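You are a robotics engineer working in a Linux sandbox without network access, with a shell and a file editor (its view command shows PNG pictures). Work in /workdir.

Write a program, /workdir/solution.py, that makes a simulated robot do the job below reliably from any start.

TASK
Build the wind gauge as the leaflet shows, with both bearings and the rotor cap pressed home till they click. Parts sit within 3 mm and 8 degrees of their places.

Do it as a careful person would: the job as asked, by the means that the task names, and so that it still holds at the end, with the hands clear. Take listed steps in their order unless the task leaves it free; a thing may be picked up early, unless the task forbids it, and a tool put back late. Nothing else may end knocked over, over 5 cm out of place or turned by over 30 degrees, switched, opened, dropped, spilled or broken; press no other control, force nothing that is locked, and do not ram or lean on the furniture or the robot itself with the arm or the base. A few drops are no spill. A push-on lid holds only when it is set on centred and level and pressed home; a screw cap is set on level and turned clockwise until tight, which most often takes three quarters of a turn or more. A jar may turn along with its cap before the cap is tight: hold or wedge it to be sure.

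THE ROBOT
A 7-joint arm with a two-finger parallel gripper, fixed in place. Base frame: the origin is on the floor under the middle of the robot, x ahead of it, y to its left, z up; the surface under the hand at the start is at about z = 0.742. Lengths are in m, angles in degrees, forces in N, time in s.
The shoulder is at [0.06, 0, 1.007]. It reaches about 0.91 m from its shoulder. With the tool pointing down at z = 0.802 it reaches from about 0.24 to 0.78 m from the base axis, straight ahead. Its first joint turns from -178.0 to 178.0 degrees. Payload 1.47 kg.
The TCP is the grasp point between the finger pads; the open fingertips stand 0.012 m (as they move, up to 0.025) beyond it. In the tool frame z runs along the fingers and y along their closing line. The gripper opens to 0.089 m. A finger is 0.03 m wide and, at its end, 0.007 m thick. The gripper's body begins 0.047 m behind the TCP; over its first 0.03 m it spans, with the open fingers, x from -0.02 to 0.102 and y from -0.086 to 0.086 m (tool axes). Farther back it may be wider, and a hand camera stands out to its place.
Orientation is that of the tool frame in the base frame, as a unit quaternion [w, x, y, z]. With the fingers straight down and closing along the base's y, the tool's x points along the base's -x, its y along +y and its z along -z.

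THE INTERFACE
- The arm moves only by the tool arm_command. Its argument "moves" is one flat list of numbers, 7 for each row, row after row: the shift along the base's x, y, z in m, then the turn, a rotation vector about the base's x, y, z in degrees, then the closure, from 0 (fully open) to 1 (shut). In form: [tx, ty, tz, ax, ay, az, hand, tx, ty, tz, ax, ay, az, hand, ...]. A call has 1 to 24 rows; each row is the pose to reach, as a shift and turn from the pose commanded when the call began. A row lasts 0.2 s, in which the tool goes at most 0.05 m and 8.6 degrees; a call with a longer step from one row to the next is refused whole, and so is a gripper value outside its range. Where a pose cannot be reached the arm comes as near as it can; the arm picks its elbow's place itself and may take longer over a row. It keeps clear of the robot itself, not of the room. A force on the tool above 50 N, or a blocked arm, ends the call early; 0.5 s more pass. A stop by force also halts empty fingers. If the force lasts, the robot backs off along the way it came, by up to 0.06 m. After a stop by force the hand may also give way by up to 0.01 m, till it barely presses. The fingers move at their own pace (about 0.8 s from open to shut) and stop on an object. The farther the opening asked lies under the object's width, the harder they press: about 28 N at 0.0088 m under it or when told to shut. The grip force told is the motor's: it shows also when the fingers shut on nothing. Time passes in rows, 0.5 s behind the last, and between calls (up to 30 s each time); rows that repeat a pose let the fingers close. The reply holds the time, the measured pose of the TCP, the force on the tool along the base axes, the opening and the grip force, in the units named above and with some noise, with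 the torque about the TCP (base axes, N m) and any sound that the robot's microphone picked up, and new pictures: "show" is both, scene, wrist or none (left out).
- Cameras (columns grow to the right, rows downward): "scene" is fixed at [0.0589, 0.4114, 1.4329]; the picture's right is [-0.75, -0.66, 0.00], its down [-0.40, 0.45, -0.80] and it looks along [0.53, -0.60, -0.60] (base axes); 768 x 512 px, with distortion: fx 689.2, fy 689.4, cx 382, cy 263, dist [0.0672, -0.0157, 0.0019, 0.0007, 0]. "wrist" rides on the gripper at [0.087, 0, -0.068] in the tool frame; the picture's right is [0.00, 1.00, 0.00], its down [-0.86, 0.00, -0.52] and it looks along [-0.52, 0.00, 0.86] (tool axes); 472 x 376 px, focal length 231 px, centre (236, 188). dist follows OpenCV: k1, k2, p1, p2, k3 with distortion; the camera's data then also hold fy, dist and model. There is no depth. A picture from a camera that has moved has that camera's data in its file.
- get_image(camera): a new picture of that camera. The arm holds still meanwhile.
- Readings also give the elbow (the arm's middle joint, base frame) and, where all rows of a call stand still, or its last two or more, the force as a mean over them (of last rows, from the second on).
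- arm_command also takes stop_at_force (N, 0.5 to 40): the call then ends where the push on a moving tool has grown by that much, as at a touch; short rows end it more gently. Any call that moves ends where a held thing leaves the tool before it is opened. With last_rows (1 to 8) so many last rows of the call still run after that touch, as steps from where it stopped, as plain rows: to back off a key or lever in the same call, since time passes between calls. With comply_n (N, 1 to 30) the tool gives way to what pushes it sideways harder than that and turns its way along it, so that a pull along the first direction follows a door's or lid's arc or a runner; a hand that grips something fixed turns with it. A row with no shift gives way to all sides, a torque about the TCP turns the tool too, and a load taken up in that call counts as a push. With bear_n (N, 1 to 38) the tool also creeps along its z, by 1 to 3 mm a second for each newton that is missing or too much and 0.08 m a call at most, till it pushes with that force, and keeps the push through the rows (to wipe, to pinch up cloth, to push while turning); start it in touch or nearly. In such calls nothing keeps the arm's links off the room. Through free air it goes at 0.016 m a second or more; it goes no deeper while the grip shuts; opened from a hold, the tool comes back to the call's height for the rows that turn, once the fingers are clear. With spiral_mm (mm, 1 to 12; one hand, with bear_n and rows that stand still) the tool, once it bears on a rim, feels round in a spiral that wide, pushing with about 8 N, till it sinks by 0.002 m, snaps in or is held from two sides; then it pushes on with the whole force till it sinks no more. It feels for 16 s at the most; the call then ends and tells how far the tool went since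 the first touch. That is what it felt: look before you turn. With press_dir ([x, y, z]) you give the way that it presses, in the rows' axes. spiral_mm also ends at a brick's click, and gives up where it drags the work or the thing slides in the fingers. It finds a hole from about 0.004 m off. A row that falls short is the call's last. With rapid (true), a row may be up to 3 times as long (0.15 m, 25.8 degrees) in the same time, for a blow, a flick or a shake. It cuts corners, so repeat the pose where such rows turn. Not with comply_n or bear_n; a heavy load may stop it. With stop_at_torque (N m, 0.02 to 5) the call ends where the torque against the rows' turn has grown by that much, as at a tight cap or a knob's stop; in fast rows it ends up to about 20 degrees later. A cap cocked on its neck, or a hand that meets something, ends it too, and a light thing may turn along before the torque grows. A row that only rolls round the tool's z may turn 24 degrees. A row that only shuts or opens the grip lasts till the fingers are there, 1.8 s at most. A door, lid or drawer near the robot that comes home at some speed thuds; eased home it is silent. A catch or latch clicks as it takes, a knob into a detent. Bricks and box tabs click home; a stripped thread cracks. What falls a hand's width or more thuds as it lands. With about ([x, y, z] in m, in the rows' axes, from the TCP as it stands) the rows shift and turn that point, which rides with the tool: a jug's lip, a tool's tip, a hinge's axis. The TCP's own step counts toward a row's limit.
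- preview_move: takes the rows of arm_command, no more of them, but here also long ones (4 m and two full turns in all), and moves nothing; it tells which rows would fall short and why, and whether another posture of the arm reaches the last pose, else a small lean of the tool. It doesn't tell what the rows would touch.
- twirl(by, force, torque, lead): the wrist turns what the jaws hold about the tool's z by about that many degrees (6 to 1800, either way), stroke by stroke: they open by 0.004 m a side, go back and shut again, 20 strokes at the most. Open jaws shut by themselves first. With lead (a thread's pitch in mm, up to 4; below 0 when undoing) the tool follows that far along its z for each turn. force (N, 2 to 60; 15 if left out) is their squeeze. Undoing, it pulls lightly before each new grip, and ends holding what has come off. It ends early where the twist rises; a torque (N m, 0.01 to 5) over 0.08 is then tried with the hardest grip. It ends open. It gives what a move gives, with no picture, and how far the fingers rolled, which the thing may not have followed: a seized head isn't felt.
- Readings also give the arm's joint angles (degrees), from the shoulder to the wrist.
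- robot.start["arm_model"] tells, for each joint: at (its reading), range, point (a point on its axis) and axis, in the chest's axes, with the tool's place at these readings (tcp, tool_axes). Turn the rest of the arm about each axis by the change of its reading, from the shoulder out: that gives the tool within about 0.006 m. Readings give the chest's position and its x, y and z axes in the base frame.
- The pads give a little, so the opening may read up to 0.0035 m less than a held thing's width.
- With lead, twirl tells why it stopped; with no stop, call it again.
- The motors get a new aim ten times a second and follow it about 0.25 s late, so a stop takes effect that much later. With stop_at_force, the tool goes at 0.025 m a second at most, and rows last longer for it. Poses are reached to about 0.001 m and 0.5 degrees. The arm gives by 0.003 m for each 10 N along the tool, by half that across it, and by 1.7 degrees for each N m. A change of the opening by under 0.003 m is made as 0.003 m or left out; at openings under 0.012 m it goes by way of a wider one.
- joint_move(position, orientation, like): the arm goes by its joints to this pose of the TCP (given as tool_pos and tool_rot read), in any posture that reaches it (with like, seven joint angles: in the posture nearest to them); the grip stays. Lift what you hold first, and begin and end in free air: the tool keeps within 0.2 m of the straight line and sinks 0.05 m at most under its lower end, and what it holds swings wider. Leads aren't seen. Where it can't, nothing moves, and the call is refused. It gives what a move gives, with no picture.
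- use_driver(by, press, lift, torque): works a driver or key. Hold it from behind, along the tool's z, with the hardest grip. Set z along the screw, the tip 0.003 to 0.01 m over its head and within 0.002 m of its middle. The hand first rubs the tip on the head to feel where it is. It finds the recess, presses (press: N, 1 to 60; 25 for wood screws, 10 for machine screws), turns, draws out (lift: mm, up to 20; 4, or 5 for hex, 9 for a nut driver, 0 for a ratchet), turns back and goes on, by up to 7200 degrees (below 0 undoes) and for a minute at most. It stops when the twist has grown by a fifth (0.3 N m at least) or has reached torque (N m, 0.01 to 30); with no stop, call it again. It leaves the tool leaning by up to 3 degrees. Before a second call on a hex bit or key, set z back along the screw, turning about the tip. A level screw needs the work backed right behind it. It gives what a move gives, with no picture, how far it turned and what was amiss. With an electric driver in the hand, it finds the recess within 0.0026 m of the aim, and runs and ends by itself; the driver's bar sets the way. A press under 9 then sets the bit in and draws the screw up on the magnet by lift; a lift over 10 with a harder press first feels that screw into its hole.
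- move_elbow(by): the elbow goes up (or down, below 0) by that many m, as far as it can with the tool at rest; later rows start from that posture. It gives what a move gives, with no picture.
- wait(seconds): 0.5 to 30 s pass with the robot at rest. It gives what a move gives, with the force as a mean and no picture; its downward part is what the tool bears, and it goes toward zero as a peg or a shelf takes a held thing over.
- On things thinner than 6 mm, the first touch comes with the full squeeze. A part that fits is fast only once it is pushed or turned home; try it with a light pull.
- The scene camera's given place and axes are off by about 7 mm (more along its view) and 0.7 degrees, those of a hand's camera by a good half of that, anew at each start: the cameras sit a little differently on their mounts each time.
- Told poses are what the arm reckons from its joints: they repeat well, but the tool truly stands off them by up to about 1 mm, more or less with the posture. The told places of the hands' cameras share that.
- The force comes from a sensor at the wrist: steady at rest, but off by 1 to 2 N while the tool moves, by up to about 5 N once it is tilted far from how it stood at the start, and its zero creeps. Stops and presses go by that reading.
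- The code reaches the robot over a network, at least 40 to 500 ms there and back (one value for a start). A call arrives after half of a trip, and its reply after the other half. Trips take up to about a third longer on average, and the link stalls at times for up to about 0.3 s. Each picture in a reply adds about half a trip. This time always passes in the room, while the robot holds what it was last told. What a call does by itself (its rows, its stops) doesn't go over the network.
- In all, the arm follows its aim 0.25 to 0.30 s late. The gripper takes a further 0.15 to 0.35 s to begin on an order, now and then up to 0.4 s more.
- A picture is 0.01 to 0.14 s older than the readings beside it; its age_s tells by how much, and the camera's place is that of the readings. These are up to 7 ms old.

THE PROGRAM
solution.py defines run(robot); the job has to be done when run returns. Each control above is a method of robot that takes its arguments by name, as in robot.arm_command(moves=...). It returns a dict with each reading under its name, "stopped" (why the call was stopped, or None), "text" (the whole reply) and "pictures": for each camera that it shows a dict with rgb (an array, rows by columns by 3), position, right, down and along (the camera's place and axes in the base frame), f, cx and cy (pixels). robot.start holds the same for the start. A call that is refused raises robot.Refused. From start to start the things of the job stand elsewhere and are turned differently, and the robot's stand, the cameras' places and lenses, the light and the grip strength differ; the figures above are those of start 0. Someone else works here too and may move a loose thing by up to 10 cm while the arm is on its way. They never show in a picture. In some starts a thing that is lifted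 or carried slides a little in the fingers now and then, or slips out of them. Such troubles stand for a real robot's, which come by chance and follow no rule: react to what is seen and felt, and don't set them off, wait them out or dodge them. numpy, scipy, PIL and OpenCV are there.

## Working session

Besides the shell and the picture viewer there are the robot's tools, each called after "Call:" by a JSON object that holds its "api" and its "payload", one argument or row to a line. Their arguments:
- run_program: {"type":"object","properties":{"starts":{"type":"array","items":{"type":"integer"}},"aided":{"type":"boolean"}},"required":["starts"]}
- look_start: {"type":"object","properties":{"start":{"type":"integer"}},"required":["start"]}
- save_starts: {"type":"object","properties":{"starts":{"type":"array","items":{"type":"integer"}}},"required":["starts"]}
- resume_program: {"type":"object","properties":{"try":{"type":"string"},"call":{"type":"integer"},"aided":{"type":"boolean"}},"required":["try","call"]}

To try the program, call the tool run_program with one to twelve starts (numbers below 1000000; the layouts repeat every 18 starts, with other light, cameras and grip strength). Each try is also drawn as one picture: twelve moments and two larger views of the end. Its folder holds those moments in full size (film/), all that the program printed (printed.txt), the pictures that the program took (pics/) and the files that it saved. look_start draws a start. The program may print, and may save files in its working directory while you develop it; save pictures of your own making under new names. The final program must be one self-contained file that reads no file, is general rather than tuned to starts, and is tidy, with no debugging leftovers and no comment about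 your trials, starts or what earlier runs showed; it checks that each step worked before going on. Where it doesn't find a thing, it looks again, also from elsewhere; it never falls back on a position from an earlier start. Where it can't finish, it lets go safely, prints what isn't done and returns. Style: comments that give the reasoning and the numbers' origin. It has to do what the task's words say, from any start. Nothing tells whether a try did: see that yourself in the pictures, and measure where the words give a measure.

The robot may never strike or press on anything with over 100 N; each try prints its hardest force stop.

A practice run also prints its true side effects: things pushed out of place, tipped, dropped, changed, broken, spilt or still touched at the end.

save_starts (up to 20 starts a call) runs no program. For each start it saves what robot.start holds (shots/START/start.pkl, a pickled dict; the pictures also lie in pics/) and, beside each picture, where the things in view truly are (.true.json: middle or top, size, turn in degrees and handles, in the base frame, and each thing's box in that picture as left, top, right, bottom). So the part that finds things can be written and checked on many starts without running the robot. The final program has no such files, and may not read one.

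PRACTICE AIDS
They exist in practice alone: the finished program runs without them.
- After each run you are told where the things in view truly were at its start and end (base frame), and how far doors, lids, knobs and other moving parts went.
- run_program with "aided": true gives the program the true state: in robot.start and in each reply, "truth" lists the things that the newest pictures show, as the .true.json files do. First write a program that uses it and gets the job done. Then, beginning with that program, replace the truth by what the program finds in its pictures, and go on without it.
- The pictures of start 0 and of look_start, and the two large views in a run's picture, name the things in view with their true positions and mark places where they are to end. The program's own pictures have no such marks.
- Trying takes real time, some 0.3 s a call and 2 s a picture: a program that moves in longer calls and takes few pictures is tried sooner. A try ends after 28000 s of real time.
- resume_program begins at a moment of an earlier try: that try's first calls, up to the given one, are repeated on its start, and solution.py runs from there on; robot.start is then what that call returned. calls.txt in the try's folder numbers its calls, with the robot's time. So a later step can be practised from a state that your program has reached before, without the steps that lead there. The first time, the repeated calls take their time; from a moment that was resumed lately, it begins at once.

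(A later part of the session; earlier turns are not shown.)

```bash
cd /workdir && wc -l src/*.py && cat src/f_job.py
```

```text
  182 src/a_geom.py
   57 src/b_shapes.py
  170 src/c_vision.py
  188 src/d_find.py
  146 src/e_arm.py
  808 src/f_job.py
   45 src/x_dbg.py
 1596 total


# ---------------------------------------------------------------- the job

MOST_STRETCH = 0.642  # leaves the elbow bent by about 16 degrees
SEEN = 0.5            # likeness from which a thing counts as found; real ones score 0.65 to 0.95
SHOWN = 0.4           # support from which a thing is where it is expected; chance edges give 0.3


class Kind:
    """What is known about one sort of thing; lengths are given in mm.

    spots: points that show its tone. period: the turn after which it looks the same again (0 if round).
    levels: heights over the table at which its origin may rest. width: between the fingers.
    pinch: where the fingertips end on it. travel: how far it goes into its seat.
    top: for what has to be pressed home, the height of the face to press on.
    """

    def __init__(self, name, shape, tone, spots, period, levels, width=0, pinch=(0, 0, 0), travel=0, top=0):
        self.name, self.shape, self.tone, self.period = name, shape, tone, period
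        self.spots, self.pinch = np.array(spots) * MM, np.array(pinch) * MM
        self.width, self.travel, self.top = width * MM, travel * MM, top * MM
        self.levels = np.array(levels) * MM

    def without_spin(self, doubt):
        """No picture tells a round thing's turn about its axis."""
        return (*doubt[:5], doubt[5] if self.period else 0)


WRIST = wrist_shape()
FLOORS = (4, 0, 13)  # a tray's floor, the table, the stand's plate
STAND = Kind('stand', stand_shape(), pale, [(x, 0, 62) for x in (0, -60, -30, 30, 60)], 180, [0])
BEARING = Kind('bearing', bearing_shape(), steel, [(0, 0, 14)], 0, FLOORS,
               width=30, pinch=(0, 0, 6), travel=4, top=14)
HUB = Kind('hub', hub_shape(), black, [(0, 0, 0), (18, 0, -4), (-9, 16, -4), (-9, -16, -4)], 120, [52],
           width=48, pinch=(0, 0, -19), travel=25)
SCOOP = Kind('scoop', scoop_shape(), black, [(45, 6, 5), (55, 12, 5), (66, 6, 5), (30, 0, 5), (0, 0, 5)], 360, [20],
             width=12, pinch=(17, 0, 2.5), travel=11.6)
CAP = Kind('cap', cap_shape(), orange, [(0, 0, 15)], 0, FLOORS,
           width=30, pinch=(0, 0, 3.5), travel=6.5, top=16)
VANE = Kind('vane', vane_shape(), black, [(x, 0, 12) for x in (0, -40, -20, 20, 40, 60, 78)], 360, [35],
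            width=24, pinch=(0, 0, 1.5), travel=25)
FIN = Kind('fin', fin_shape(), orange, [(14, 0, 25), (-10, 0, 7), (18, 0, 7), (18, 0, 48), (32, 0, 48)], 360, [16],
           width=3, pinch=(12, 0, 10), travel=9.5)


class Step:
    """One part's place: seat is its pose in its parent's frame once it is set in."""

    def __init__(self, name, kind, parent, seat):
        self.name, self.kind, self.parent, self.seat = name, kind, parent, seat


# The leaflet's steps 2 to 7. Bearings and cap stop 1 mm short of home until they are pressed.
STEPS = [Step('rotor bearing', BEARING, 'stand', shift(-0.110, 0, 0.088)),
         Step('vane bearing', BEARING, 'stand', shift(0.110, 0, 0.088)),
         Step('hub', HUB, 'stand', shift(-0.110, 0, 0.1195)),
         Step('first scoop', SCOOP, 'hub', shift(0.0135)),
         Step('second scoop', SCOOP, 'hub', turn(z=-120) @ shift(0.0135)),
         Step('third scoop', SCOOP, 'hub', turn(z=120) @ shift(0.0135)),
         Step('cap', CAP, 'hub', shift(z=0.0115)),
         Step('vane', VANE, 'stand', shift(0.110, 0, 0.1030)),
         Step('fin', FIN, 'vane', shift(0.0623, 0, 0.0181))]

# Rounds of overview pictures, as (distance from the shoulder, azimuth) of the spot under the camera.
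# They show 0.4 m to either side, so the hand can stay over the middle of the bench and away from the walls.
SWEEPS = [[(0.60, 25), (0.60, -8), (0.60, -40)],
          [(0.44, -45), (0.44, -8), (0.44, 30)],
          [(0.68, 18), (0.68, -14), (0.68, -33)]]


def within_reach(tool, limit=0.63):
    """The pose, drawn in toward the shoulder as far as the arm's length demands."""
    inward = unit((SHOULDER - tool[:3, 3]) * [1, 1, 0])
    for _ in range(200):
        if stretch(tool) <= limit:
            break
        tool = shift(*2 * MM * inward) @ tool
    return tool


def at_height(tool, z):
    return shift(z=z - tool[2, 3]) @ tool


def level(pose):
    return upright(pose[:3, 3], yaw_of(pose))


def lowest(shape, pose):
    return apply(pose, shape.corners())[:, 2].min()


def apart(a, b):
    """The distance between places as seen from above."""
    return np.linalg.norm((a - b)[..., :2], axis=-1)


def around(place, radius):
    return lambda places: apart(places, place) < radius


def pad_places(slant, *stances):
    """Places of the fingertips against a round part's middle that hold it well and stay 1.5 mm off the ground.

    The pads touch its rim along a line 12 mm long that slants against the fingers. Each stance is a lean
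    and the height of the part's middle. Yields how many mm of that line a place misses, and the place.
    """
    line = np.arange(-5.5, 6)[:, None] * [np.sin(np.radians(slant)), -np.cos(np.radians(slant))]
    leans, heights = np.radians([lean for lean, _ in stances]), np.array([height for _, height in stances]) / MM
    for across in (-10, -5, 0, 5, 10):
        room = np.min((heights - 1.5 + across * np.sin(leans) - 15 * np.abs(np.sin(leans))) / np.cos(leans))
        for deep in {min(room, 1), min(room, 6)}:
            missed = np.sum((np.abs(line[:, 0] - across) > 12.5) | (line[:, 1] > deep - 1))
            if missed <= 7:
                yield missed, shift(across * MM, 0, deep * MM)


def ways_to_lay(kind, pose):
    """Ways to take a round part at that pose and lay it down at the origin: upright, on its side or upside down.

    The fingers close level and across the part's axis, so a change of their lean tips the part. Between
    -30 and 60 degrees of lean the hand clears the table, which allows a quarter turn in one go.
    Yields how poor the hold is, the width gripped, and the tool's pose for taking and for laying down.
    """
    centre, tilt = apply(pose, 7 * MM * UP), tilt_of(pose)
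    above = centre[2] - lowest(kind.shape, pose)
    heights = {0: 7 * MM, 90: kind.width / 2, 180: kind.top - 7 * MM}
    toward, leans = np.degrees(np.arctan2(pose[1, 2], pose[0, 2])), range(-30, 71, 10)
    if abs(wrap(tilt, 90)) < 8:
        tilt = 90 * round(tilt / 90)
    lies = [(toward, tilt), (toward + 180, -tilt)] if tilt % 180 else product(range(0, 360, 10), {tilt, -tilt})
    for (side, tipped), lean, rest in product(lies, leans, heights):
        new_lean = lean + tipped - np.copysign(rest, tipped)
        if -30 <= new_lean <= 60:
            for missed, tips in pad_places(lean + tipped, (lean, above), (new_lean, heights[rest])):
                hold = tips @ shift(z=-finger_tip(kind.width))
                yield (missed + abs(tips[0, 3]) / (8 * MM), kind.width,
                       tool_pose(centre, side, lean) @ hold, tool_pose(heights[rest] * UP, 180, new_lean) @ hold)
    if tilt == 90:  # it may have rolled against something, which leaves only its faces free
        for side, lean, across in product((toward + 90, toward - 90), leans, (-5, 0, 5)):
            hold = shift(across * MM, 0, -finger_tip(kind.top))
            if across * lean >= 0 or abs(lean) < 40:
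                yield (abs(across) / 8, kind.top,
                       tool_pose(centre, side, lean) @ hold, tool_pose(heights[90] * UP, 90) @ hold)


class Bench:
    """What is known of the table and of the gauge on it, and how to get about and look there."""

    def __init__(self, robot):
        self.arm = Arm(robot)
        self.mount = np.eye(4)  # the hand camera's true pose in the frame of its told one
        self.table = 0.742      # the task's figure, until the stand has been measured
        self.built = {}         # the stand and the parts on it, by name
        self.held = None        # the part that was gripped last
        self.overviews = []

    # ---- getting about

    def gauge_points(self):
        return np.vstack([apply(body.pose, np.vstack([body.shape.points, body.shape.corners()]))
                          for body in self.built.values()])

    def gauge_top(self):
        return self.gauge_points()[:, 2].max() if self.built else self.table

    def safe_height(self):
        """The TCP's height for crossing the bench. A part is carried low, 25 mm over the gauge."""
        if self.arm.holding is None:
            return max(self.gauge_top(), self.table + 0.14) + 0.05
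        return self.gauge_top() + 0.025 + self.arm.aim[2, 3] - lowest(self.held.shape, self.arm.aim @ self.held.pose)

    def clearance(self, shape, pose):
        """How far a shape at that pose stays from the gauge."""
        corners = apply(pose, shape.corners())
        return min(shape.distance(apply(inv(pose), self.gauge_points())),
                   *(body.shape.distance(apply(inv(body.pose), corners)) for body in self.built.values()))

    def on_bench(self, places):
        """Which places lie in the working area: a tray's width and a bit to either side of the stand."""
        x, y, _ = apply(inv(self.built['stand'].pose), places).T
        return (np.abs(x) < 0.52) & (np.abs(y + 0.1) < 0.35) & (apart(places, SHOULDER) < 0.92)

    def rise(self, height):
        if self.arm.aim[2, 3] < height - 5 * MM:
            self.arm.travel(within_reach(at_height(self.arm.aim, height), MOST_STRETCH))

    def go_over(self, goal):
        """Rise, cross at a safe height and come down to the goal."""
        arm, height = self.arm, self.safe_height()
        swing = np.linalg.norm(rotvec(goal @ inv(arm.aim)))
        if apart(goal[:3, 3], arm.aim[:3, 3]) > 0.05 or swing > 20:
            self.rise(height)
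            if arm.twisted():
                self.rise(height + 0.08)
                with suppress(Trouble):  # if that is refused, the straight way is still open
                    arm.swing_to(within_reach(at_height(goal, height + 0.08)))
            if goal[2, 3] < height - 5 * MM:
                arm.travel(within_reach(at_height(goal, height), MOST_STRETCH))
        arm.travel(goal)

    def viewpoint(self, target, distance, side=0.0, lean=31.0):
        """A pose that aims the camera at the target; side counts from the direction away from the robot.

        The camera is tipped by 31 degrees on the hand, so with that lean it looks straight down.
        """
        tool = tool_pose([0, 0, 0], bearing_of(target) + side, lean)
        return within_reach(shift(*(target - apply(tool @ self.arm.lens, [0, 0, distance]))) @ tool)

    def look_at(self, target, distance, side=0.0, lean=31.0):
        self.go_over(self.viewpoint(target, distance, side, lean))
        return self.arm.look()

    def look_twice(self, place):
        """Two views from either side of a place, so that heights show and nothing is seen only edge-on."""
        frame = upright([*place[:2], self.table], bearing_of(place))
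        height = max(self.safe_height() - self.table, 0.19) + 0.10
        return [self.look_at(apply(frame, [-0.09, y, 0]), height, lean=14) for y in (0.08, -0.08)]

    def look_closely(self, place):
        return [self.look_at(place, 0.19, side, lean) for side, lean in ((-60, 20), (0, 5))]

    def look_round(self, place):
        """Slanting views from four sides, so that some see past the gauge; the TCP stays 4 cm above that."""
        distance = (self.gauge_top() + 0.04 - self.arm.lens[2, 3] - place[2]) / self.arm.lens[2, 2]
        return [self.look_at(place, max(distance, 0.18), side, 0) for side in (-130, -45, 45, 130)]

    def spot_on_table(self, distance, azimuth):
        return apply(upright([*SHOULDER[:2], self.table], azimuth), [distance, 0, 0])

    def survey(self, sweep):
        self.overviews = [self.look_at(self.spot_on_table(*spot), 0.42, lean=28) for spot in sweep]
        return self.overviews

    # ---- the stand

    def find_stand(self):
        self.arm.grip(FULL_WIDTH)
        self.arm.swing_to(self.viewpoint(self.spot_on_table(*SWEEPS[0][0]), 0.42, lean=28))
        for sweep in SWEEPS:
            self.survey(sweep)
            found = []
            for view in self.overviews:  # one by one, since they do not agree before the camera is calibrated
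                for pose in search(STAND, [shift(z=self.table)], view, self.mount, around(SHOULDER, 0.9), 3, 6):
                    stand = Body(STAND.shape, pose)
                    fit([(stand, (8, 8, 15, 0, 0, 4))], [view], self.mount, reaches=(6, 5, 4, 3, 3, 2, 2))
                    shown = len(visible_edges(stand, view, self.mount)[0]) / len(STAND.shape.points)
                    found.append((support(stand, [view], self.mount) * min(shown / 0.4, 1), stand))
            print('stand', [round(s, 2) for s, _ in found])  # DBG
            for score, stand in sorted(found, key=lambda pair: -pair[0])[:1]:
                # The SPEED end is the left one for someone who faces the leaflet from the robot's side.
                if wrap(yaw_of(stand.pose) - bearing_of(stand.pose[:3, 3])) > 0:
                    stand.pose = stand.pose @ turn(z=180)
                if score > SEEN and self.calibrate(stand.pose):
                    return
        raise Trouble('the stand was not found')

    def calibrate(self, rough):
        """Views of the stand from all round give its pose and the camera's true place on the hand."""
        spots = [(0, 0.25, 0, 25), (-0.08, 0.18, 80, 0), (-0.08, 0.19, 150, -20), (0.08, 0.18, 0, 0),
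                 (0.08, 0.18, -80, 10), (0.06, 0.19, -150, -15), (0, 0.24, -70, 45)]
        taken = [(abs(side), self.look_at(apply(rough, [x, 0, 0.092]), distance, side, lean))
                 for x, distance, side, lean in spots]
        views = [view for _, view in sorted(taken, key=lambda pair: pair[0])]
        for guess in ((0, 0), (0.009, 0), (-0.009, 0), (0, 0.009), (0, -0.009)):
            stand, mount = Body(STAND.shape, rough), shift(*guess)
            free = [(stand, (10, 10, 10, 0, 0, 5))]
            fit(free, views[:1], mount, reaches=(12, 8, 6, 4, 3))
            for count in range(2, len(views) + 1):  # like views first: they disagree least while the mount is off
                mount = fit(free, views[:count], mount, reaches=(12, 8, 5, 3), mount_doubt=(3, 3, 3, 0.15, 0.15, 0.15))
            mount = fit(free, views, mount, mount_doubt=(5, 5, 5, 0.6, 0.6, 0.6))
            scores = [support(stand, [view], mount) for view in views]
            print('mount', show(mount), 'stand', show(stand.pose), np.round(scores, 2)); truth(self.arm, 'arm', stand.pose)  # DBG
            if min(scores) > max(SHOWN, 0.55 * max(scores)):
                self.mount, self.table, self.built['stand'] = mount, stand.pose[2, 3], stand
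                return True
        return False

    def family(self, name):
        """A built thing and all that sits on it."""
        children = [step.name for step in STEPS if step.parent == name and step.name in self.built]
< truncated lines 292-543 >
....arm
        try:
            if arm.holding is not None:
                self.set_down(kind, self.taken_from)
        except Trouble as trouble:
            print(f'Putting the {kind.name} back: {trouble}.')
        if arm.closure == 1:
            arm.grip(arm.width + 0.012)
        self.rise(self.safe_height())
        arm.grip(FULL_WIDTH)

    def sits(self, step, views):
        """Whether the views show the step's part in its seat; if so it is noted as built."""
        kind, seat = step.kind, self.built[step.parent].pose @ step.seat
        self.built.pop(step.name, None)
        part, doubt = Body(kind.shape, seat), kind.without_spin((2, 2, 1, 3, 3, 5))
        spins = range(-30, 31, 3) if kind in (HUB, VANE) else (0,)  # these turn freely in their bearings
        fit_best(part, [seat @ turn(z=spin) for spin in spins], doubt, views, self.mount, self.built.values())
        fit([(part, doubt)], views, self.mount, self.built.values())
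        off = inv(seat) @ part.pose
        score = likeness(kind, part, views, self.mount, self.built.values())
        print('  result', show(off), round(score, 2), end=''); truth(self.arm, step.kind.name, part.pose)  # DBG
        if score > SHOWN and np.linalg.norm(off[:3, 3]) < 3 * MM and tilt_of(off) < (12 if kind is SCOOP else 8):
            self.built[step.name] = part
        return step.name in self.built

    def inspect(self, step):
        self.arm.grip(FULL_WIDTH)
        for _ in range(2):
            part = Body(step.kind.shape, self.built[step.parent].pose @ step.seat)
            views = self.look_closely(part.middle())
            if self.refit_gauge(views, step.parent, [part]):
                break
            self.find_gauge_again()
        return self.sits(step, views)

    def press(self, step):
        """Push a bearing or the cap home with the shut fingertips; True once it has clicked."""
        arm, part = self.arm, self.built[step.name]

        def over(gap):
            top = apply(part.pose, step.kind.top * UP)
            return tool_pose(top + (finger_tip(0) + gap) * UP, bearing_of(top))

        arm.grip(0)
        self.go_over(over(0.03))
        if not self.refit_gauge([arm.look()], 'stand'):
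            self.find_gauge_again()
            self.go_over(over(0.03))
        start = over(2 * MM)
        inward, across = unit((SHOULDER - start[:3, 3]) * [1, 1, 0]), self.built['stand'].pose[:3, 1]
        arm.travel(start, step=0.01)
        arm.rest(3)
        free = arm.force
        arm.nudge(-3 * MM * UP)
        for _ in range(12):
            force = arm.force - free
            if 'snap' in ' '.join(arm.sounds) or force[2] > 40 or np.linalg.norm((start - arm.tool)[:3, 3]) > 8 * MM:
                break
            # The loaded arm creeps outward, which is made up for. Along the gauge the fingers do not give way:
            # the housings overhang the plate, and their friction keeps the stand from tipping.
            arm.nudge(0.15 * MM * (force @ across) * across + (3 if force[2] < 30 else 1.5) * MM * (0.2 * inward - UP))
        print('  press', force.round(0), arm.sounds, ((arm.tool - start)[:3, 3] / MM).round(1))  # DBG
        arm.travel(start, step=0.005)
        arm.travel(shift(z=0.03) @ start)
        return 'snap' in ' '.join(arm.sounds)

    # ---- a bearing or the cap that has fallen

    def locate_fallen(self, kind, views, wanted):
        """As locate, but for a part that may lie at any tilt, and on the gauge as well as beside it."""
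        gauge = cKDTree(self.gauge_points())
        tilts = [turn(x=angle) for angle in (0, 25, 50, 90, 130, 155, 180) if angle <= 90 or kind is CAP]
        # Table or tray, the stand's plate, arm and housings, a bearing, the rotor.
        heights = [height for height in self.table + MM * np.array([2, 13, 62, 90, 101, 125]) if height < self.gauge_top()]
        rests = [shift(z=height - lowest(kind.shape, tilt)) @ tilt for tilt in tilts for height in heights]

        def possible(places):
            borne = (places[:, 2] < self.table + 0.05) | (gauge.query(places, distance_upper_bound=0.03)[0] < 0.03)
            return wanted(places) & borne

        others = self.places[kind] + [body.middle() for body in self.built.values() if body.shape is kind.shape]
        found = locate(kind, rests, views, self.mount, possible, self.built.values(), (3, 3, 3, 8, 8, 8))
        print('  fallen', [round(s, 2) for s, _ in found[:5]], end='')  # DBG
        return [(score, body) for score, body in found
                if all(np.linalg.norm(body.middle() - other) > 0.01 for other in others)]

    def find_fallen(self, kind, place):
        """The part and views of it: first where it was last, then all over, then under the gauge's ends."""
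        if np.linalg.norm(self.gauge_points() - place, axis=1).min() > 0.02:
            place = np.array([*place[:2], self.table])
        ends = [apply(self.built['stand'].pose, [x, 0, 0]) for x in (-0.09, 0.09)]
        for look, where in [(self.look_round, place), *product([self.survey], SWEEPS), *product([self.look_round], ends)]:
            views = look(where)
            likely = [pair for pair in self.locate_fallen(kind, views, self.on_bench) if pair[0] > 0.38]
            for score, part in sorted(likely, key=lambda pair: apart(pair[1].middle(), place) - pair[0])[:2]:
                close = views
                if where is not place or np.linalg.norm(part.middle() - place) > 0.05:
                    close = self.look_round(part.middle())
                    found = self.locate_fallen(kind, close, around(part.middle(), 0.04))
                    score, part = found[0] if found else (0, None)
                if score > SEEN:
                    truth(self.arm, kind.name, part.pose); print('  tilt', round(tilt_of(part.pose)), apply(inv(self.built['stand'].pose), part.middle()).round(3))  # DBG
                    return part, close
        raise Hopeless(f'the {kind.name} was not found again')

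    def free_spot(self):
        """A pose on the bare table in front of the stand, clear of the rotor by half the hand's width."""
        return self.built['stand'].pose @ shift(y=-0.18)

    def plan_turn(self, kind, part, views, blocked):
        """The width and the tool's pose for taking a fallen part, and its pose once laid on the free spot."""
        spot, floor = self.free_spot(), lowest(kind.shape, part.pose)
        share, choices = clutter(part, views, self.mount), []
        for poor, width, grasp, end in ways_to_lay(kind, part.pose):
            laid = spot @ end @ inv(grasp) @ part.pose
            side, lean = split_pose(grasp)[5], 180 - tilt_of(grasp)
            swing = side - bearing_of(grasp[:3, 3])
            if apart(part.middle(), spot[:3, 3]) < 0.05:
                cost = tilt_of(laid) + abs(swing - 90) / 10  # in the open; a sideways lean suits the wrist best
            else:
                x, y, _ = apply(grasp, finger_tip(width) * UP)
                cost = tilt_of(laid) / 9 + lean / 2 + abs(swing) / 30 + 600 * share(upright([x, y, floor + 4 * MM], side), width)
            cost += 2 * poor + sum(50 * (grasp[:3, 1] @ pose[:3, 1]) ** 8 for pose in blocked)
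            cost += sum(50 * np.exp(-np.linalg.norm(rotvec(grasp @ inv(pose))) / 20) for pose in blocked)
            if abs(swing) < 155:
                choices.append((cost, width, grasp, laid))
        hands = {width: hand_shape(width + 0.012) for width in (kind.width, kind.top)}
        for cost, width, grasp, laid in sorted(choices, key=lambda choice: choice[0]):
            way = [shift(z=up) @ grasp @ shift(z=-back)
                   for back, up in ((0, 0), (0.02, 0), (0.045, 0), (0.07, 0), (0.07, 0.03), (0.07, 0.06))]
            if (all(stretch(tool) < MOST_STRETCH for tool in way[:4])
                    and all(self.clearance(hands[width], tool) > 2 * MM for tool in way)
                    and all(self.clearance(WRIST, tool) > 6 * MM for tool in way)
                    and all(self.clearance(kind.shape, tool @ inv(grasp) @ part.pose) > 0 for tool in way[1:])):
                print('  turn', round(cost), round(width * 1000), split_pose(grasp)[3:].round(), (apply(inv(grasp), part.middle()) / MM).round(), round(tilt_of(laid)))  # DBG
                return width, grasp, laid
        raise Hopeless(f'the fingers cannot get at the {kind.name}')

    def take_fallen(self, kind, part, width, grasp):
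        """Go in and out along the fingers, since the part may lie under the gauge."""
        arm, held, back = self.arm, inv(grasp) @ part.pose, grasp @ shift(z=-0.07)
        arm.grip(width + 0.012)
        self.go_over(within_reach(at_height(back, max(back[2, 3], self.safe_height())), MOST_STRETCH))
        arm.travel(back, stop_at_force=8)
        try:
            arm.travel(grasp @ shift(z=-0.03), stop_at_force=6)
            fit([(part, (1, 1, 0.3, 0, 0, 0))], [arm.look()], self.mount, self.built.values(), reaches=(3, 2, 2, 1.5))
            truth(arm, kind.name, part.pose)  # DBG
            grasp = part.pose @ inv(held)
            if arm.move(grasp, stop_at_force=4):
                if np.linalg.norm((grasp - arm.tool)[:3, 3]) > 4 * MM:
                    raise Trouble('something is in the way of the fingers')
                arm.nudge(-1.5 * MM * grasp[:3, 2])
            self.close_on(kind, part.pose, width)
        finally:
            arm.travel(back, step=0.008)

    def recover(self, kind, place, up):
        """Bring a part to the free spot and turn it there until it stands upright.

        A bearing's faces look alike, so up tells which way its upper face is taken to point.
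        """
        blocked = []
        for _ in range(8):
            part, views = self.find_fallen(kind, place)
            if kind is BEARING and part.pose[:3, 2] @ up < 0:
                part.pose = part.pose @ shift(z=kind.top) @ turn(x=180)
            place = part.middle()
            if apart(place, self.free_spot()[:3, 3]) < 0.05 and tilt_of(part.pose) < 15:
                return self.places[kind].insert(0, place)
            width, grasp, laid = self.plan_turn(kind, part, views, blocked)
            self.arm.last_held = place
            try:
                self.take_fallen(kind, part, width, grasp)
                self.set_down(kind, laid)
                up, blocked = laid[:3, 2], []
            except Trouble as trouble:
                print(f'Picking up the {kind.name}: {trouble}.')
                blocked.append(grasp)
            self.let_go(kind)
            place = self.arm.last_held
        raise Hopeless(f'the {kind.name} could not be stood upright')

    # ---- the steps

    def do(self, step):
        """Set the step's part in, see that it sits, and press it home if it has to click."""
        arm, kind = self.arm, step.kind
        arm.sounds = []
        astray, up = None, UP  # astray: about where a bearing or the cap has come to lie, anyhow
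        for attempt in range(6):
            try:
                if astray is not None:
                    self.recover(kind, astray, up)
                arm.last_held, astray, up = None, None, UP
                self.pick(step)
                self.place(step)
            except Trouble as trouble:
                print(f'{step.name}: {trouble}.')
                dump(self)  # DBG
                self.let_go(kind)
            if astray is not None:
                continue
            if arm.last_held is None:
                if kind.top and attempt > 0:
                    astray, self.places[kind] = [*self.places[kind], self.free_spot()[:3, 3]][0], []
            elif not self.inspect(step):
                if kind.top:
                    astray = arm.last_held
                else:
                    self.places[kind].insert(0, arm.last_held)
            elif not kind.top or self.press(step) or self.press(step):
                return arm.grip(FULL_WIDTH)
            else:  # a bearing that lies upside down does not click
                print(f'{step.name}: no click, so it is taken out again.')
                arm.grip(FULL_WIDTH)
                astray, up = self.built.pop(step.name).middle(), -UP
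        raise Hopeless(f'the {step.name} could not be set in')

    def true_up(self, step, handle):
        """Rotor and vane spin freely. Turn one by the handle step's part if it is not as the leaflet shows."""
        for _ in range(4):
            views = self.look_closely(self.family(step.name)[-1].middle())
            if not self.refit_gauge(views, step.name):
                self.find_gauge_again()
                continue
            pose = self.built[step.name].pose
            off = wrap(yaw_of(self.built['stand'].pose) - yaw_of(pose), step.kind.period)
            print('  true up', step.name, round(off, 1), [round(support(b, views, self.mount, self.built.values()), 2) for b in self.family(step.name)])  # DBG
            if abs(off) < 4.5:  # the task allows 8 degrees, and the parts on it have some play
                return views
            part = self.built[handle.name]
            tool = level(part.pose) @ self.plan_grasp(handle, part, views)
            self.arm.grip(handle.kind.width + 0.018)
            self.go_over(within_reach(shift(z=0.07) @ tool, MOST_STRETCH))
            self.arm.travel(tool, stop_at_force=6)
            self.arm.grip(0)
            axle, off = shift(*pose[:3, 3]), np.clip(off, -40, 40)
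            self.arm.send([axle @ turn(z=angle) @ inv(axle) @ tool for angle in np.linspace(0, off, 12)])
            self.note_pose(step.name, pose @ turn(z=off))
            self.let_go(handle.kind)
        raise Trouble(f'the {step.name} could not be turned into line')

    def build(self):
        self.find_stand()
        for step in STEPS:
            print('==', step.name, self.arm.reply['clock'])  # DBG
            self.do(step)
            self.done.append(step)
        steps = {step.name: step for step in STEPS}
        for name, handle in (('hub', 'cap'), ('vane', 'vane')):
            views = self.true_up(steps[name], steps[handle])
            for step in STEPS:
                if step.parent == name and not self.sits(step, views) and not self.inspect(step):
                    self.done.remove(step)

    def withdraw(self):
        """Leave the hand empty, open and well clear, over the bare table."""
        waiting = [step.kind for step in STEPS if step not in self.done]
        self.let_go(waiting[0] if waiting else FIN)
        if self.built:
            x, y, _ = self.free_spot()[:3, 3]
            self.go_over(tool_pose([x, y, self.table + 0.3], bearing_of([x, y])))


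def run(robot):
    builder = Builder(robot)
    for stage in (builder.build, builder.withdraw):
        try:
            stage()
        except (Trouble, Hopeless) as trouble:
            print(f'Stopped: {trouble}.')
    undone = [step.name for step in STEPS if step not in builder.done]
    print(f'Not done: {", ".join(undone)}.' if undone else 'All parts of the wind gauge are in place.')
```

```bash
cd /workdir && sed -n 250,548p src/f_job.py
```

```text
            print('stand', [round(s, 2) for s, _ in found])  # DBG
            for score, stand in sorted(found, key=lambda pair: -pair[0])[:1]:
                # The SPEED end is the left one for someone who faces the leaflet from the robot's side.
                if wrap(yaw_of(stand.pose) - bearing_of(stand.pose[:3, 3])) > 0:
                    stand.pose = stand.pose @ turn(z=180)
                if score > SEEN and self.calibrate(stand.pose):
                    return
        raise Trouble('the stand was not found')

    def calibrate(self, rough):
        """Views of the stand from all round give its pose and the camera's true place on the hand."""
        spots = [(0, 0.25, 0, 25), (-0.08, 0.18, 80, 0), (-0.08, 0.19, 150, -20), (0.08, 0.18, 0, 0),
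                 (0.08, 0.18, -80, 10), (0.06, 0.19, -150, -15), (0, 0.24, -70, 45)]
        taken = [(abs(side), self.look_at(apply(rough, [x, 0, 0.092]), distance, side, lean))
                 for x, distance, side, lean in spots]
        views = [view for _, view in sorted(taken, key=lambda pair: pair[0])]
        for guess in ((0, 0), (0.009, 0), (-0.009, 0), (0, 0.009), (0, -0.009)):
            stand, mount = Body(STAND.shape, rough), shift(*guess)
            free = [(stand, (10, 10, 10, 0, 0, 5))]
            fit(free, views[:1], mount, reaches=(12, 8, 6, 4, 3))
            for count in range(2, len(views) + 1):  # like views first: they disagree least while the mount is off
                mount = fit(free, views[:count], mount, reaches=(12, 8, 5, 3), mount_doubt=(3, 3, 3, 0.15, 0.15, 0.15))
            mount = fit(free, views, mount, mount_doubt=(5, 5, 5, 0.6, 0.6, 0.6))
            scores = [support(stand, [view], mount) for view in views]
            print('mount', show(mount), 'stand', show(stand.pose), np.round(scores, 2)); truth(self.arm, 'arm', stand.pose)  # DBG
            if min(scores) > max(SHOWN, 0.55 * max(scores)):
                self.mount, self.table, self.built['stand'] = mount, stand.pose[2, 3], stand
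                return True
        return False

    def family(self, name):
        """A built thing and all that sits on it."""
        children = [step.name for step in STEPS if step.parent == name and step.name in self.built]
        return [self.built[name], *(body for child in children for body in self.family(child))]

    def note_pose(self, name, pose):
        change = pose @ inv(self.built[name].pose)
        for body in self.family(name):
            body.pose = change @ body.pose

    def refit(self, name, doubt, views, extra=()):
        """Measure a built thing anew; returns how well it shows in the last view that has enough of it in sight."""
        body = Body(self.built[name].shape, self.built[name].pose)
        scene = [*extra, *(other for other in self.built.values() if other is not self.built[name])]
        telling = [view for view in views if len(visible_edges(body, view, self.mount, scene)[0]) > 100]
        fit([(body, doubt)], views, self.mount, scene)
        score = support(body, telling[-1:] or views, self.mount, scene)
        print('  ', name, round(score, 2), len(telling), ((body.pose - self.built[name].pose)[:2, 3] / MM).round(1), end='')  # DBG
        if score > SHOWN and telling:
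            self.note_pose(name, body.pose)
        return score

    def refit_gauge(self, views, name, extra=()):
        """Measure the stand and then the named thing on it; False if that is not where it was."""
        score = self.refit('stand', (3, 3, 0.3, 0, 0, 2), views, extra)
        if name != 'stand':
            score = self.refit(name, (1.5, 1.5, 0.3, 2, 2, 5), views, extra)
        return score > SHOWN

    def find_gauge_again(self):
        """The stand is loose and may have been moved, and rotor and vane may have spun on it."""
        before = self.built['stand'].pose
        views = self.look_twice(before[:3, 3])
        found = locate(STAND, [shift(z=self.table)], views, self.mount, around(before[:3, 3], 0.2))
        if not found or found[0][0] < SHOWN:
            raise Trouble('the stand is no longer to be seen')
        pose = level(found[0][1].pose)
        self.note_pose('stand', pose @ turn(z=180 * (abs(yaw_of(pose @ inv(before))) > 90)))
        for name in {'hub', 'vane'} & set(self.built):
            scores, pose = {}, self.built[name].pose
            for angle in range(0, 360, 2):
                self.note_pose(name, pose @ turn(z=angle))
                scores[angle] = sum(support(body, views, self.mount) for body in self.family(name))
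            self.note_pose(name, pose @ turn(z=max(scores, key=scores.get)))
            print('  respin', name, max(scores, key=scores.get))  # DBG


class Builder(Bench):
    def __init__(self, robot):
        super().__init__(robot)
        self.places = {}        # for each kind, where loose ones were seen
        self.taken_from = None  # the held part's pose before it was lifted
        self.done = []

    # ---- taking a part

    def locate(self, kind, views, wanted):
        rests = [shift(z=self.table + height) for height in kind.levels]
        return locate(kind, rests, views, self.mount, wanted, self.built.values())

    def find(self, kind):
        """A loose part of that kind and the views that show it: first where one was seen, then all over."""
        for sweep in (None, *SWEEPS):
            if sweep:
                self.survey(sweep)
            if sweep or kind not in self.places:
                found = self.locate(kind, self.overviews, self.on_bench)[:4]
                print('  places', [round(s, 2) for s, _ in found])  # DBG
                # Of like parts the farthest comes first: it needs a lean that only the first seats allow.
                order = [(score < 0.8 * found[0][0], -np.hypot(*body.middle()[:2]), tuple(body.middle()))
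                         for score, body in found if score > 0.35]
                self.places[kind] = [np.array(place) for _, _, place in sorted(order)]
            while self.places[kind]:
                place = self.places[kind].pop(0)
                views = self.look_twice(place)
                found = self.locate(kind, views, around(place, 0.16))
                print('  found', [round(s, 2) for s, _ in found[:5]], end='')  # DBG
                parts = [body for score, body in found if score > max(SEEN, 0.85 * found[0][0])]
                if parts:
                    parts.sort(key=lambda body: apart(body.middle(), place))
                    self.places[kind][:0] = [body.middle() for body in parts]
                    return parts[0], views
        raise (Trouble if kind.top else Hopeless)(f'no upright {kind.name} was found')

    def seated(self, step, held):
        """The tool's pose with the part, held as given, in its seat; and the way out of the seat."""
        seat = self.built[step.parent].pose @ step.seat
        spare = bearing_of(seat[:3, 3]) - split_pose(seat @ inv(held))[5]  # the turn that would face the camera outward
        if step.kind.period:
            spare -= wrap(spare, step.kind.period)
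        return seat @ turn(z=spare) @ inv(held), seat[:3, 2]

    def plan_grasp(self, step, part, views):
        """The tool's pose in the part's frame: as upright as the arm's reach allows, here and at the seat."""
        kind = step.kind
        if kind is SCOOP:
            choices = [(abs(lean), 180, lean) for lean in range(-39, 40, 3)]
        elif kind is FIN:
            choices = [(abs(lean + 6), 180, lean) for lean in range(-24, 13, 3)]
            choices += [(20 + abs(lean), 0, lean) for lean in range(-12, 40, 3)]
        elif kind is VANE:
            choices = [(lean + side ** 2 / 4, side, lean) for lean in range(0, 52, 3) for side in (0, 6, 12, 22)]
        else:
            share, choices = clutter(part, views, self.mount), []
            for off in (0,) if kind is HUB else range(-90, 91, 15):
                side = bearing_of(part.pose[:3, 3]) + off - yaw_of(part.pose)
                cost = abs(off) / 10 + 600 * share(level(part.pose) @ upright(4 * MM * UP, side))
                choices += [(cost + abs(lean - 9 * (kind is HUB)), side, lean) for lean in range(0, 43, 3)]
        for _, side, lean in sorted(choices):
            # A leaning pad's corner dips, and on the vane's boss that corner has to stay near the middle.
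            dip = 0.013 * abs(np.sin(np.radians(lean)))
            pinch = kind.pinch + apply(turn(z=side), [dip * (kind is VANE), 0, dip])
            grasp = tool_pose(pinch, side, lean) @ shift(z=-finger_tip(kind.width))
            ends = level(part.pose) @ grasp, self.seated(step, inv(grasp))[0]
            if any(stretch(shift(z=z) @ tool) > MOST_STRETCH for tool in ends for z in (0, 0.04)):
                continue
            if min(self.clearance(WRIST, tool) for tool in ends) > 13 * MM:
                print('  grasp', round(side), lean, [round(stretch(e), 3) for e in ends], [round(self.clearance(WRIST, e), 3) for e in ends])  # DBG
                return grasp
        raise Trouble(f'the {kind.name} is out of reach')

    def close_on(self, kind, pose, width):
        """Shut the fingers on a part at that pose, and check by their opening that they have it."""
        arm = self.arm
        arm.grip(0)
        if abs(arm.width - width + 0.5 * MM) > 2 * MM:
            arm.grip(max(arm.width + 4 * MM, width + 0.012))
            raise Trouble(f'the fingers did not close on the {kind.name}')
        arm.holding, self.taken_from = arm.width, pose
        held = inv(arm.tool) @ pose
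        self.held = Body(kind.shape, shift(y=-apply(held, kind.top / 2 * UP)[1]) @ held, held=True)  # they centre it
        self.places[kind] = [place for place in self.places[kind] if apart(place, Body(kind.shape, pose).middle()) > 0.03]
        inhand(self, kind, self.held, arm.look(), 'grip')  # DBG

    def pick(self, step):
        """Find a part for this step and grip it."""
        arm, kind = self.arm, step.kind
        part, views = self.find(kind)
        truth(arm, kind.name, part.pose)  # DBG
        grasp = self.plan_grasp(step, part, views)
        self.go_over(within_reach(shift(z=0.07) @ level(part.pose) @ grasp, MOST_STRETCH))
        arm.grip(kind.width + 0.018)
        free = np.multiply((1, 1, 2), kind.period > 0)
        for heights in ((0.03, 0), (0,)):  # it may be moved until the last moment, so look before each move
            views.append(arm.look())
            fit([(part, (1.5, 1.5, 0.1, *free))], views[-1:], self.mount)
            if likeness(kind, part, views[-1:], self.mount) < 0.3:
                raise Trouble(f'the {kind.name} is not where it was')
            fit([(part, (1.5, 1.5, 1.5, *free))], views, self.mount)  # only several views tell its height
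            fit([(part, (1.5, 1.5, 0.1, *free))], views[-1:], self.mount, reaches=(3, 2, 2, 1.5))
            print('  near', round(likeness(kind, part, views[-1:], self.mount), 2), end=''); truth(arm, kind.name, part.pose)  # DBG
            for height in heights:
                arm.travel(shift(z=height) @ level(part.pose) @ grasp, stop_at_force=6)
        arm.trim(level(part.pose) @ grasp, 0.4 * MM, 3)
        if kind is VANE and grasp[0, 1] > np.sin(np.radians(15)):
            # So far askew the pads meet the bar and hold badly. Turn the vane in its holder and begin again.
            arm.grip(0)
            arm.travel(level(part.pose) @ turn(z=12) @ grasp, swing=2)
            self.let_go(kind)
            self.pick(step)
        else:
            self.close_on(kind, level(part.pose), kind.width)

    def track(self, kind, view):
        """Measure anew how the part sits in the fingers, out of which it may have slid by several mm.

        One camera cannot tell a shift along its line of sight, so the place across the fingers is kept.
        The fin is seen edge-on and shows no slide at all; its depth is felt when it goes in.
        """
        pitch = {FIN: 0.2, SCOOP: 0.4}.get(kind, 1.5)
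        doubt = kind.without_spin((0.1, 0.5, 0.1 if kind is FIN else 2, 0.5, pitch, 4 if kind is HUB else 1))
        starts = [shift(z=slide * MM) @ self.held.pose @ turn(z=spin)
                  for slide in ((0,) if kind is FIN else (0, 2, 4, 6, -2))
                  for spin in {HUB: (0, -6, 6), VANE: (0, -3, 3)}.get(kind, (0,))]
        fit_best(self.held, starts, doubt, [view], self.mount, self.built.values())
        inhand(self, kind, self.held, view, 'over')  # DBG

    # ---- setting it in

    def line_up(self, step):
        """Hover over the seat, measuring part and seat in the same pictures; False if the seat has gone."""
        views = []
        stops = [(0.02, 0), (0.006, 0)]
        if step.kind in (VANE, FIN):  # these hide what they go into, so the first look is from beside it
            stops.insert(0, (0.02, 0.04))
        for gap, aside in stops:
            goal, axis = self.seated(step, self.held.pose)
            self.go_over(shift(*axis * (step.kind.travel + gap) - aside * self.built['stand'].pose[:3, 1]) @ goal)
            views.append(self.arm.look())
            if not self.refit_gauge(views, step.parent, [self.held]):
                return False
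            self.track(step.kind, views[-1])
        return True

    def insert(self, kind, goal, axis):
        """Feel the part into its seat; True if it went all the way."""
        arm = self.arm
        start = shift(*axis * (kind.travel + (4 if kind is FIN else 2) * MM)) @ goal
        arm.travel(start)
        arm.trim(start)
        arm.rest(4)
        free = arm.force
        out = ''  # DBG
        stuck, deepest = 0, np.inf
        for _ in range(60):
            force = arm.force - free
            push = force @ axis
            side = force - push * axis
            miss = (arm.tool - goal)[:3, 3]
            left = miss @ axis
            out += f' {np.round(miss / MM, 1)}F{force.round(1)}' if np.linalg.norm(force) > 1.2 else ' .'  # DBG
            if push > 3 and left < 1.5 * MM:
                print('  in', out)  # DBG
                return True
            stuck += push > 2.5
            if left < deepest - 0.3 * MM:
                stuck, deepest = 0, left
            if stuck > 4 or left < -8 * MM:
                break
            give = unit(side) * min(0.35 * MM * max(np.linalg.norm(side) - 0.4, 0), 0.7 * MM)
            entered = kind.travel - left > 3 * MM
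            down = np.clip(left, 1.2 * MM, 4 * MM) if entered and push < 1 else 1.2 * MM
            arm.nudge(give - axis * (down if push < 3 else 0))
        print('  FAILED' if left > min(kind.travel / 2, 5 * MM) else '  SHORT', out)  # DBG
        return push > 2.5 and left < min(kind.travel / 2, 5 * MM)  # a part that slid in the fingers arrives early

    def place(self, step):
        arm, kind = self.arm, step.kind
        arm.travel(shift(z=0.04) @ arm.aim, step=0.006)
        # The chamfers catch 1.2 mm. What the pictures leave most in doubt is the place along the line of sight.
        for ahead, across in ((0, 0), (0, 0), (-1.3, 0), (1.3, 0), (0, 1.3), (0, -1.3), (-2.6, 0), (2.6, 0)):
            if not self.line_up(step):
                self.find_gauge_again()
                continue
            goal, axis = self.seated(step, self.held.pose)
            offset = (ahead * np.cross(UP, goal[:3, 1]) + across * goal[:3, 1]) * MM
            if self.insert(kind, shift(*offset) @ goal, axis):
                return self.release(kind)
        raise Trouble(f'the {step.name} does not go in')

    def release(self, kind):
        arm = self.arm
        arm.nudge(1.5 * MM * UP)  # takes off the push
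        arm.grip(arm.width + 0.012)
        arm.travel(arm.aim @ shift(z=-0.06 if kind is FIN else -0.03), step=0.01)

    def set_down(self, kind, pose):
        goal = pose @ inv(self.held.pose)
        self.go_over(shift(z=0.04) @ goal)
        self.insert(kind, goal, UP)
        self.release(kind)

    def let_go(self, kind):
        """Put a part that is still held back where it came from, and take the open hand up."""
        arm = self.arm
        try:
            if arm.holding is not None:
                self.set_down(kind, self.taken_from)
        except Trouble as trouble:
            print(f'Putting the {kind.name} back: {trouble}.')
        if arm.closure == 1:
            arm.grip(arm.width + 0.012)
        self.rise(self.safe_height())
        arm.grip(FULL_WIDTH)

    def sits(self, step, views):
        """Whether the views show the step's part in its seat; if so it is noted as built."""
        kind, seat = step.kind, self.built[step.parent].pose @ step.seat
        self.built.pop(step.name, None)
```

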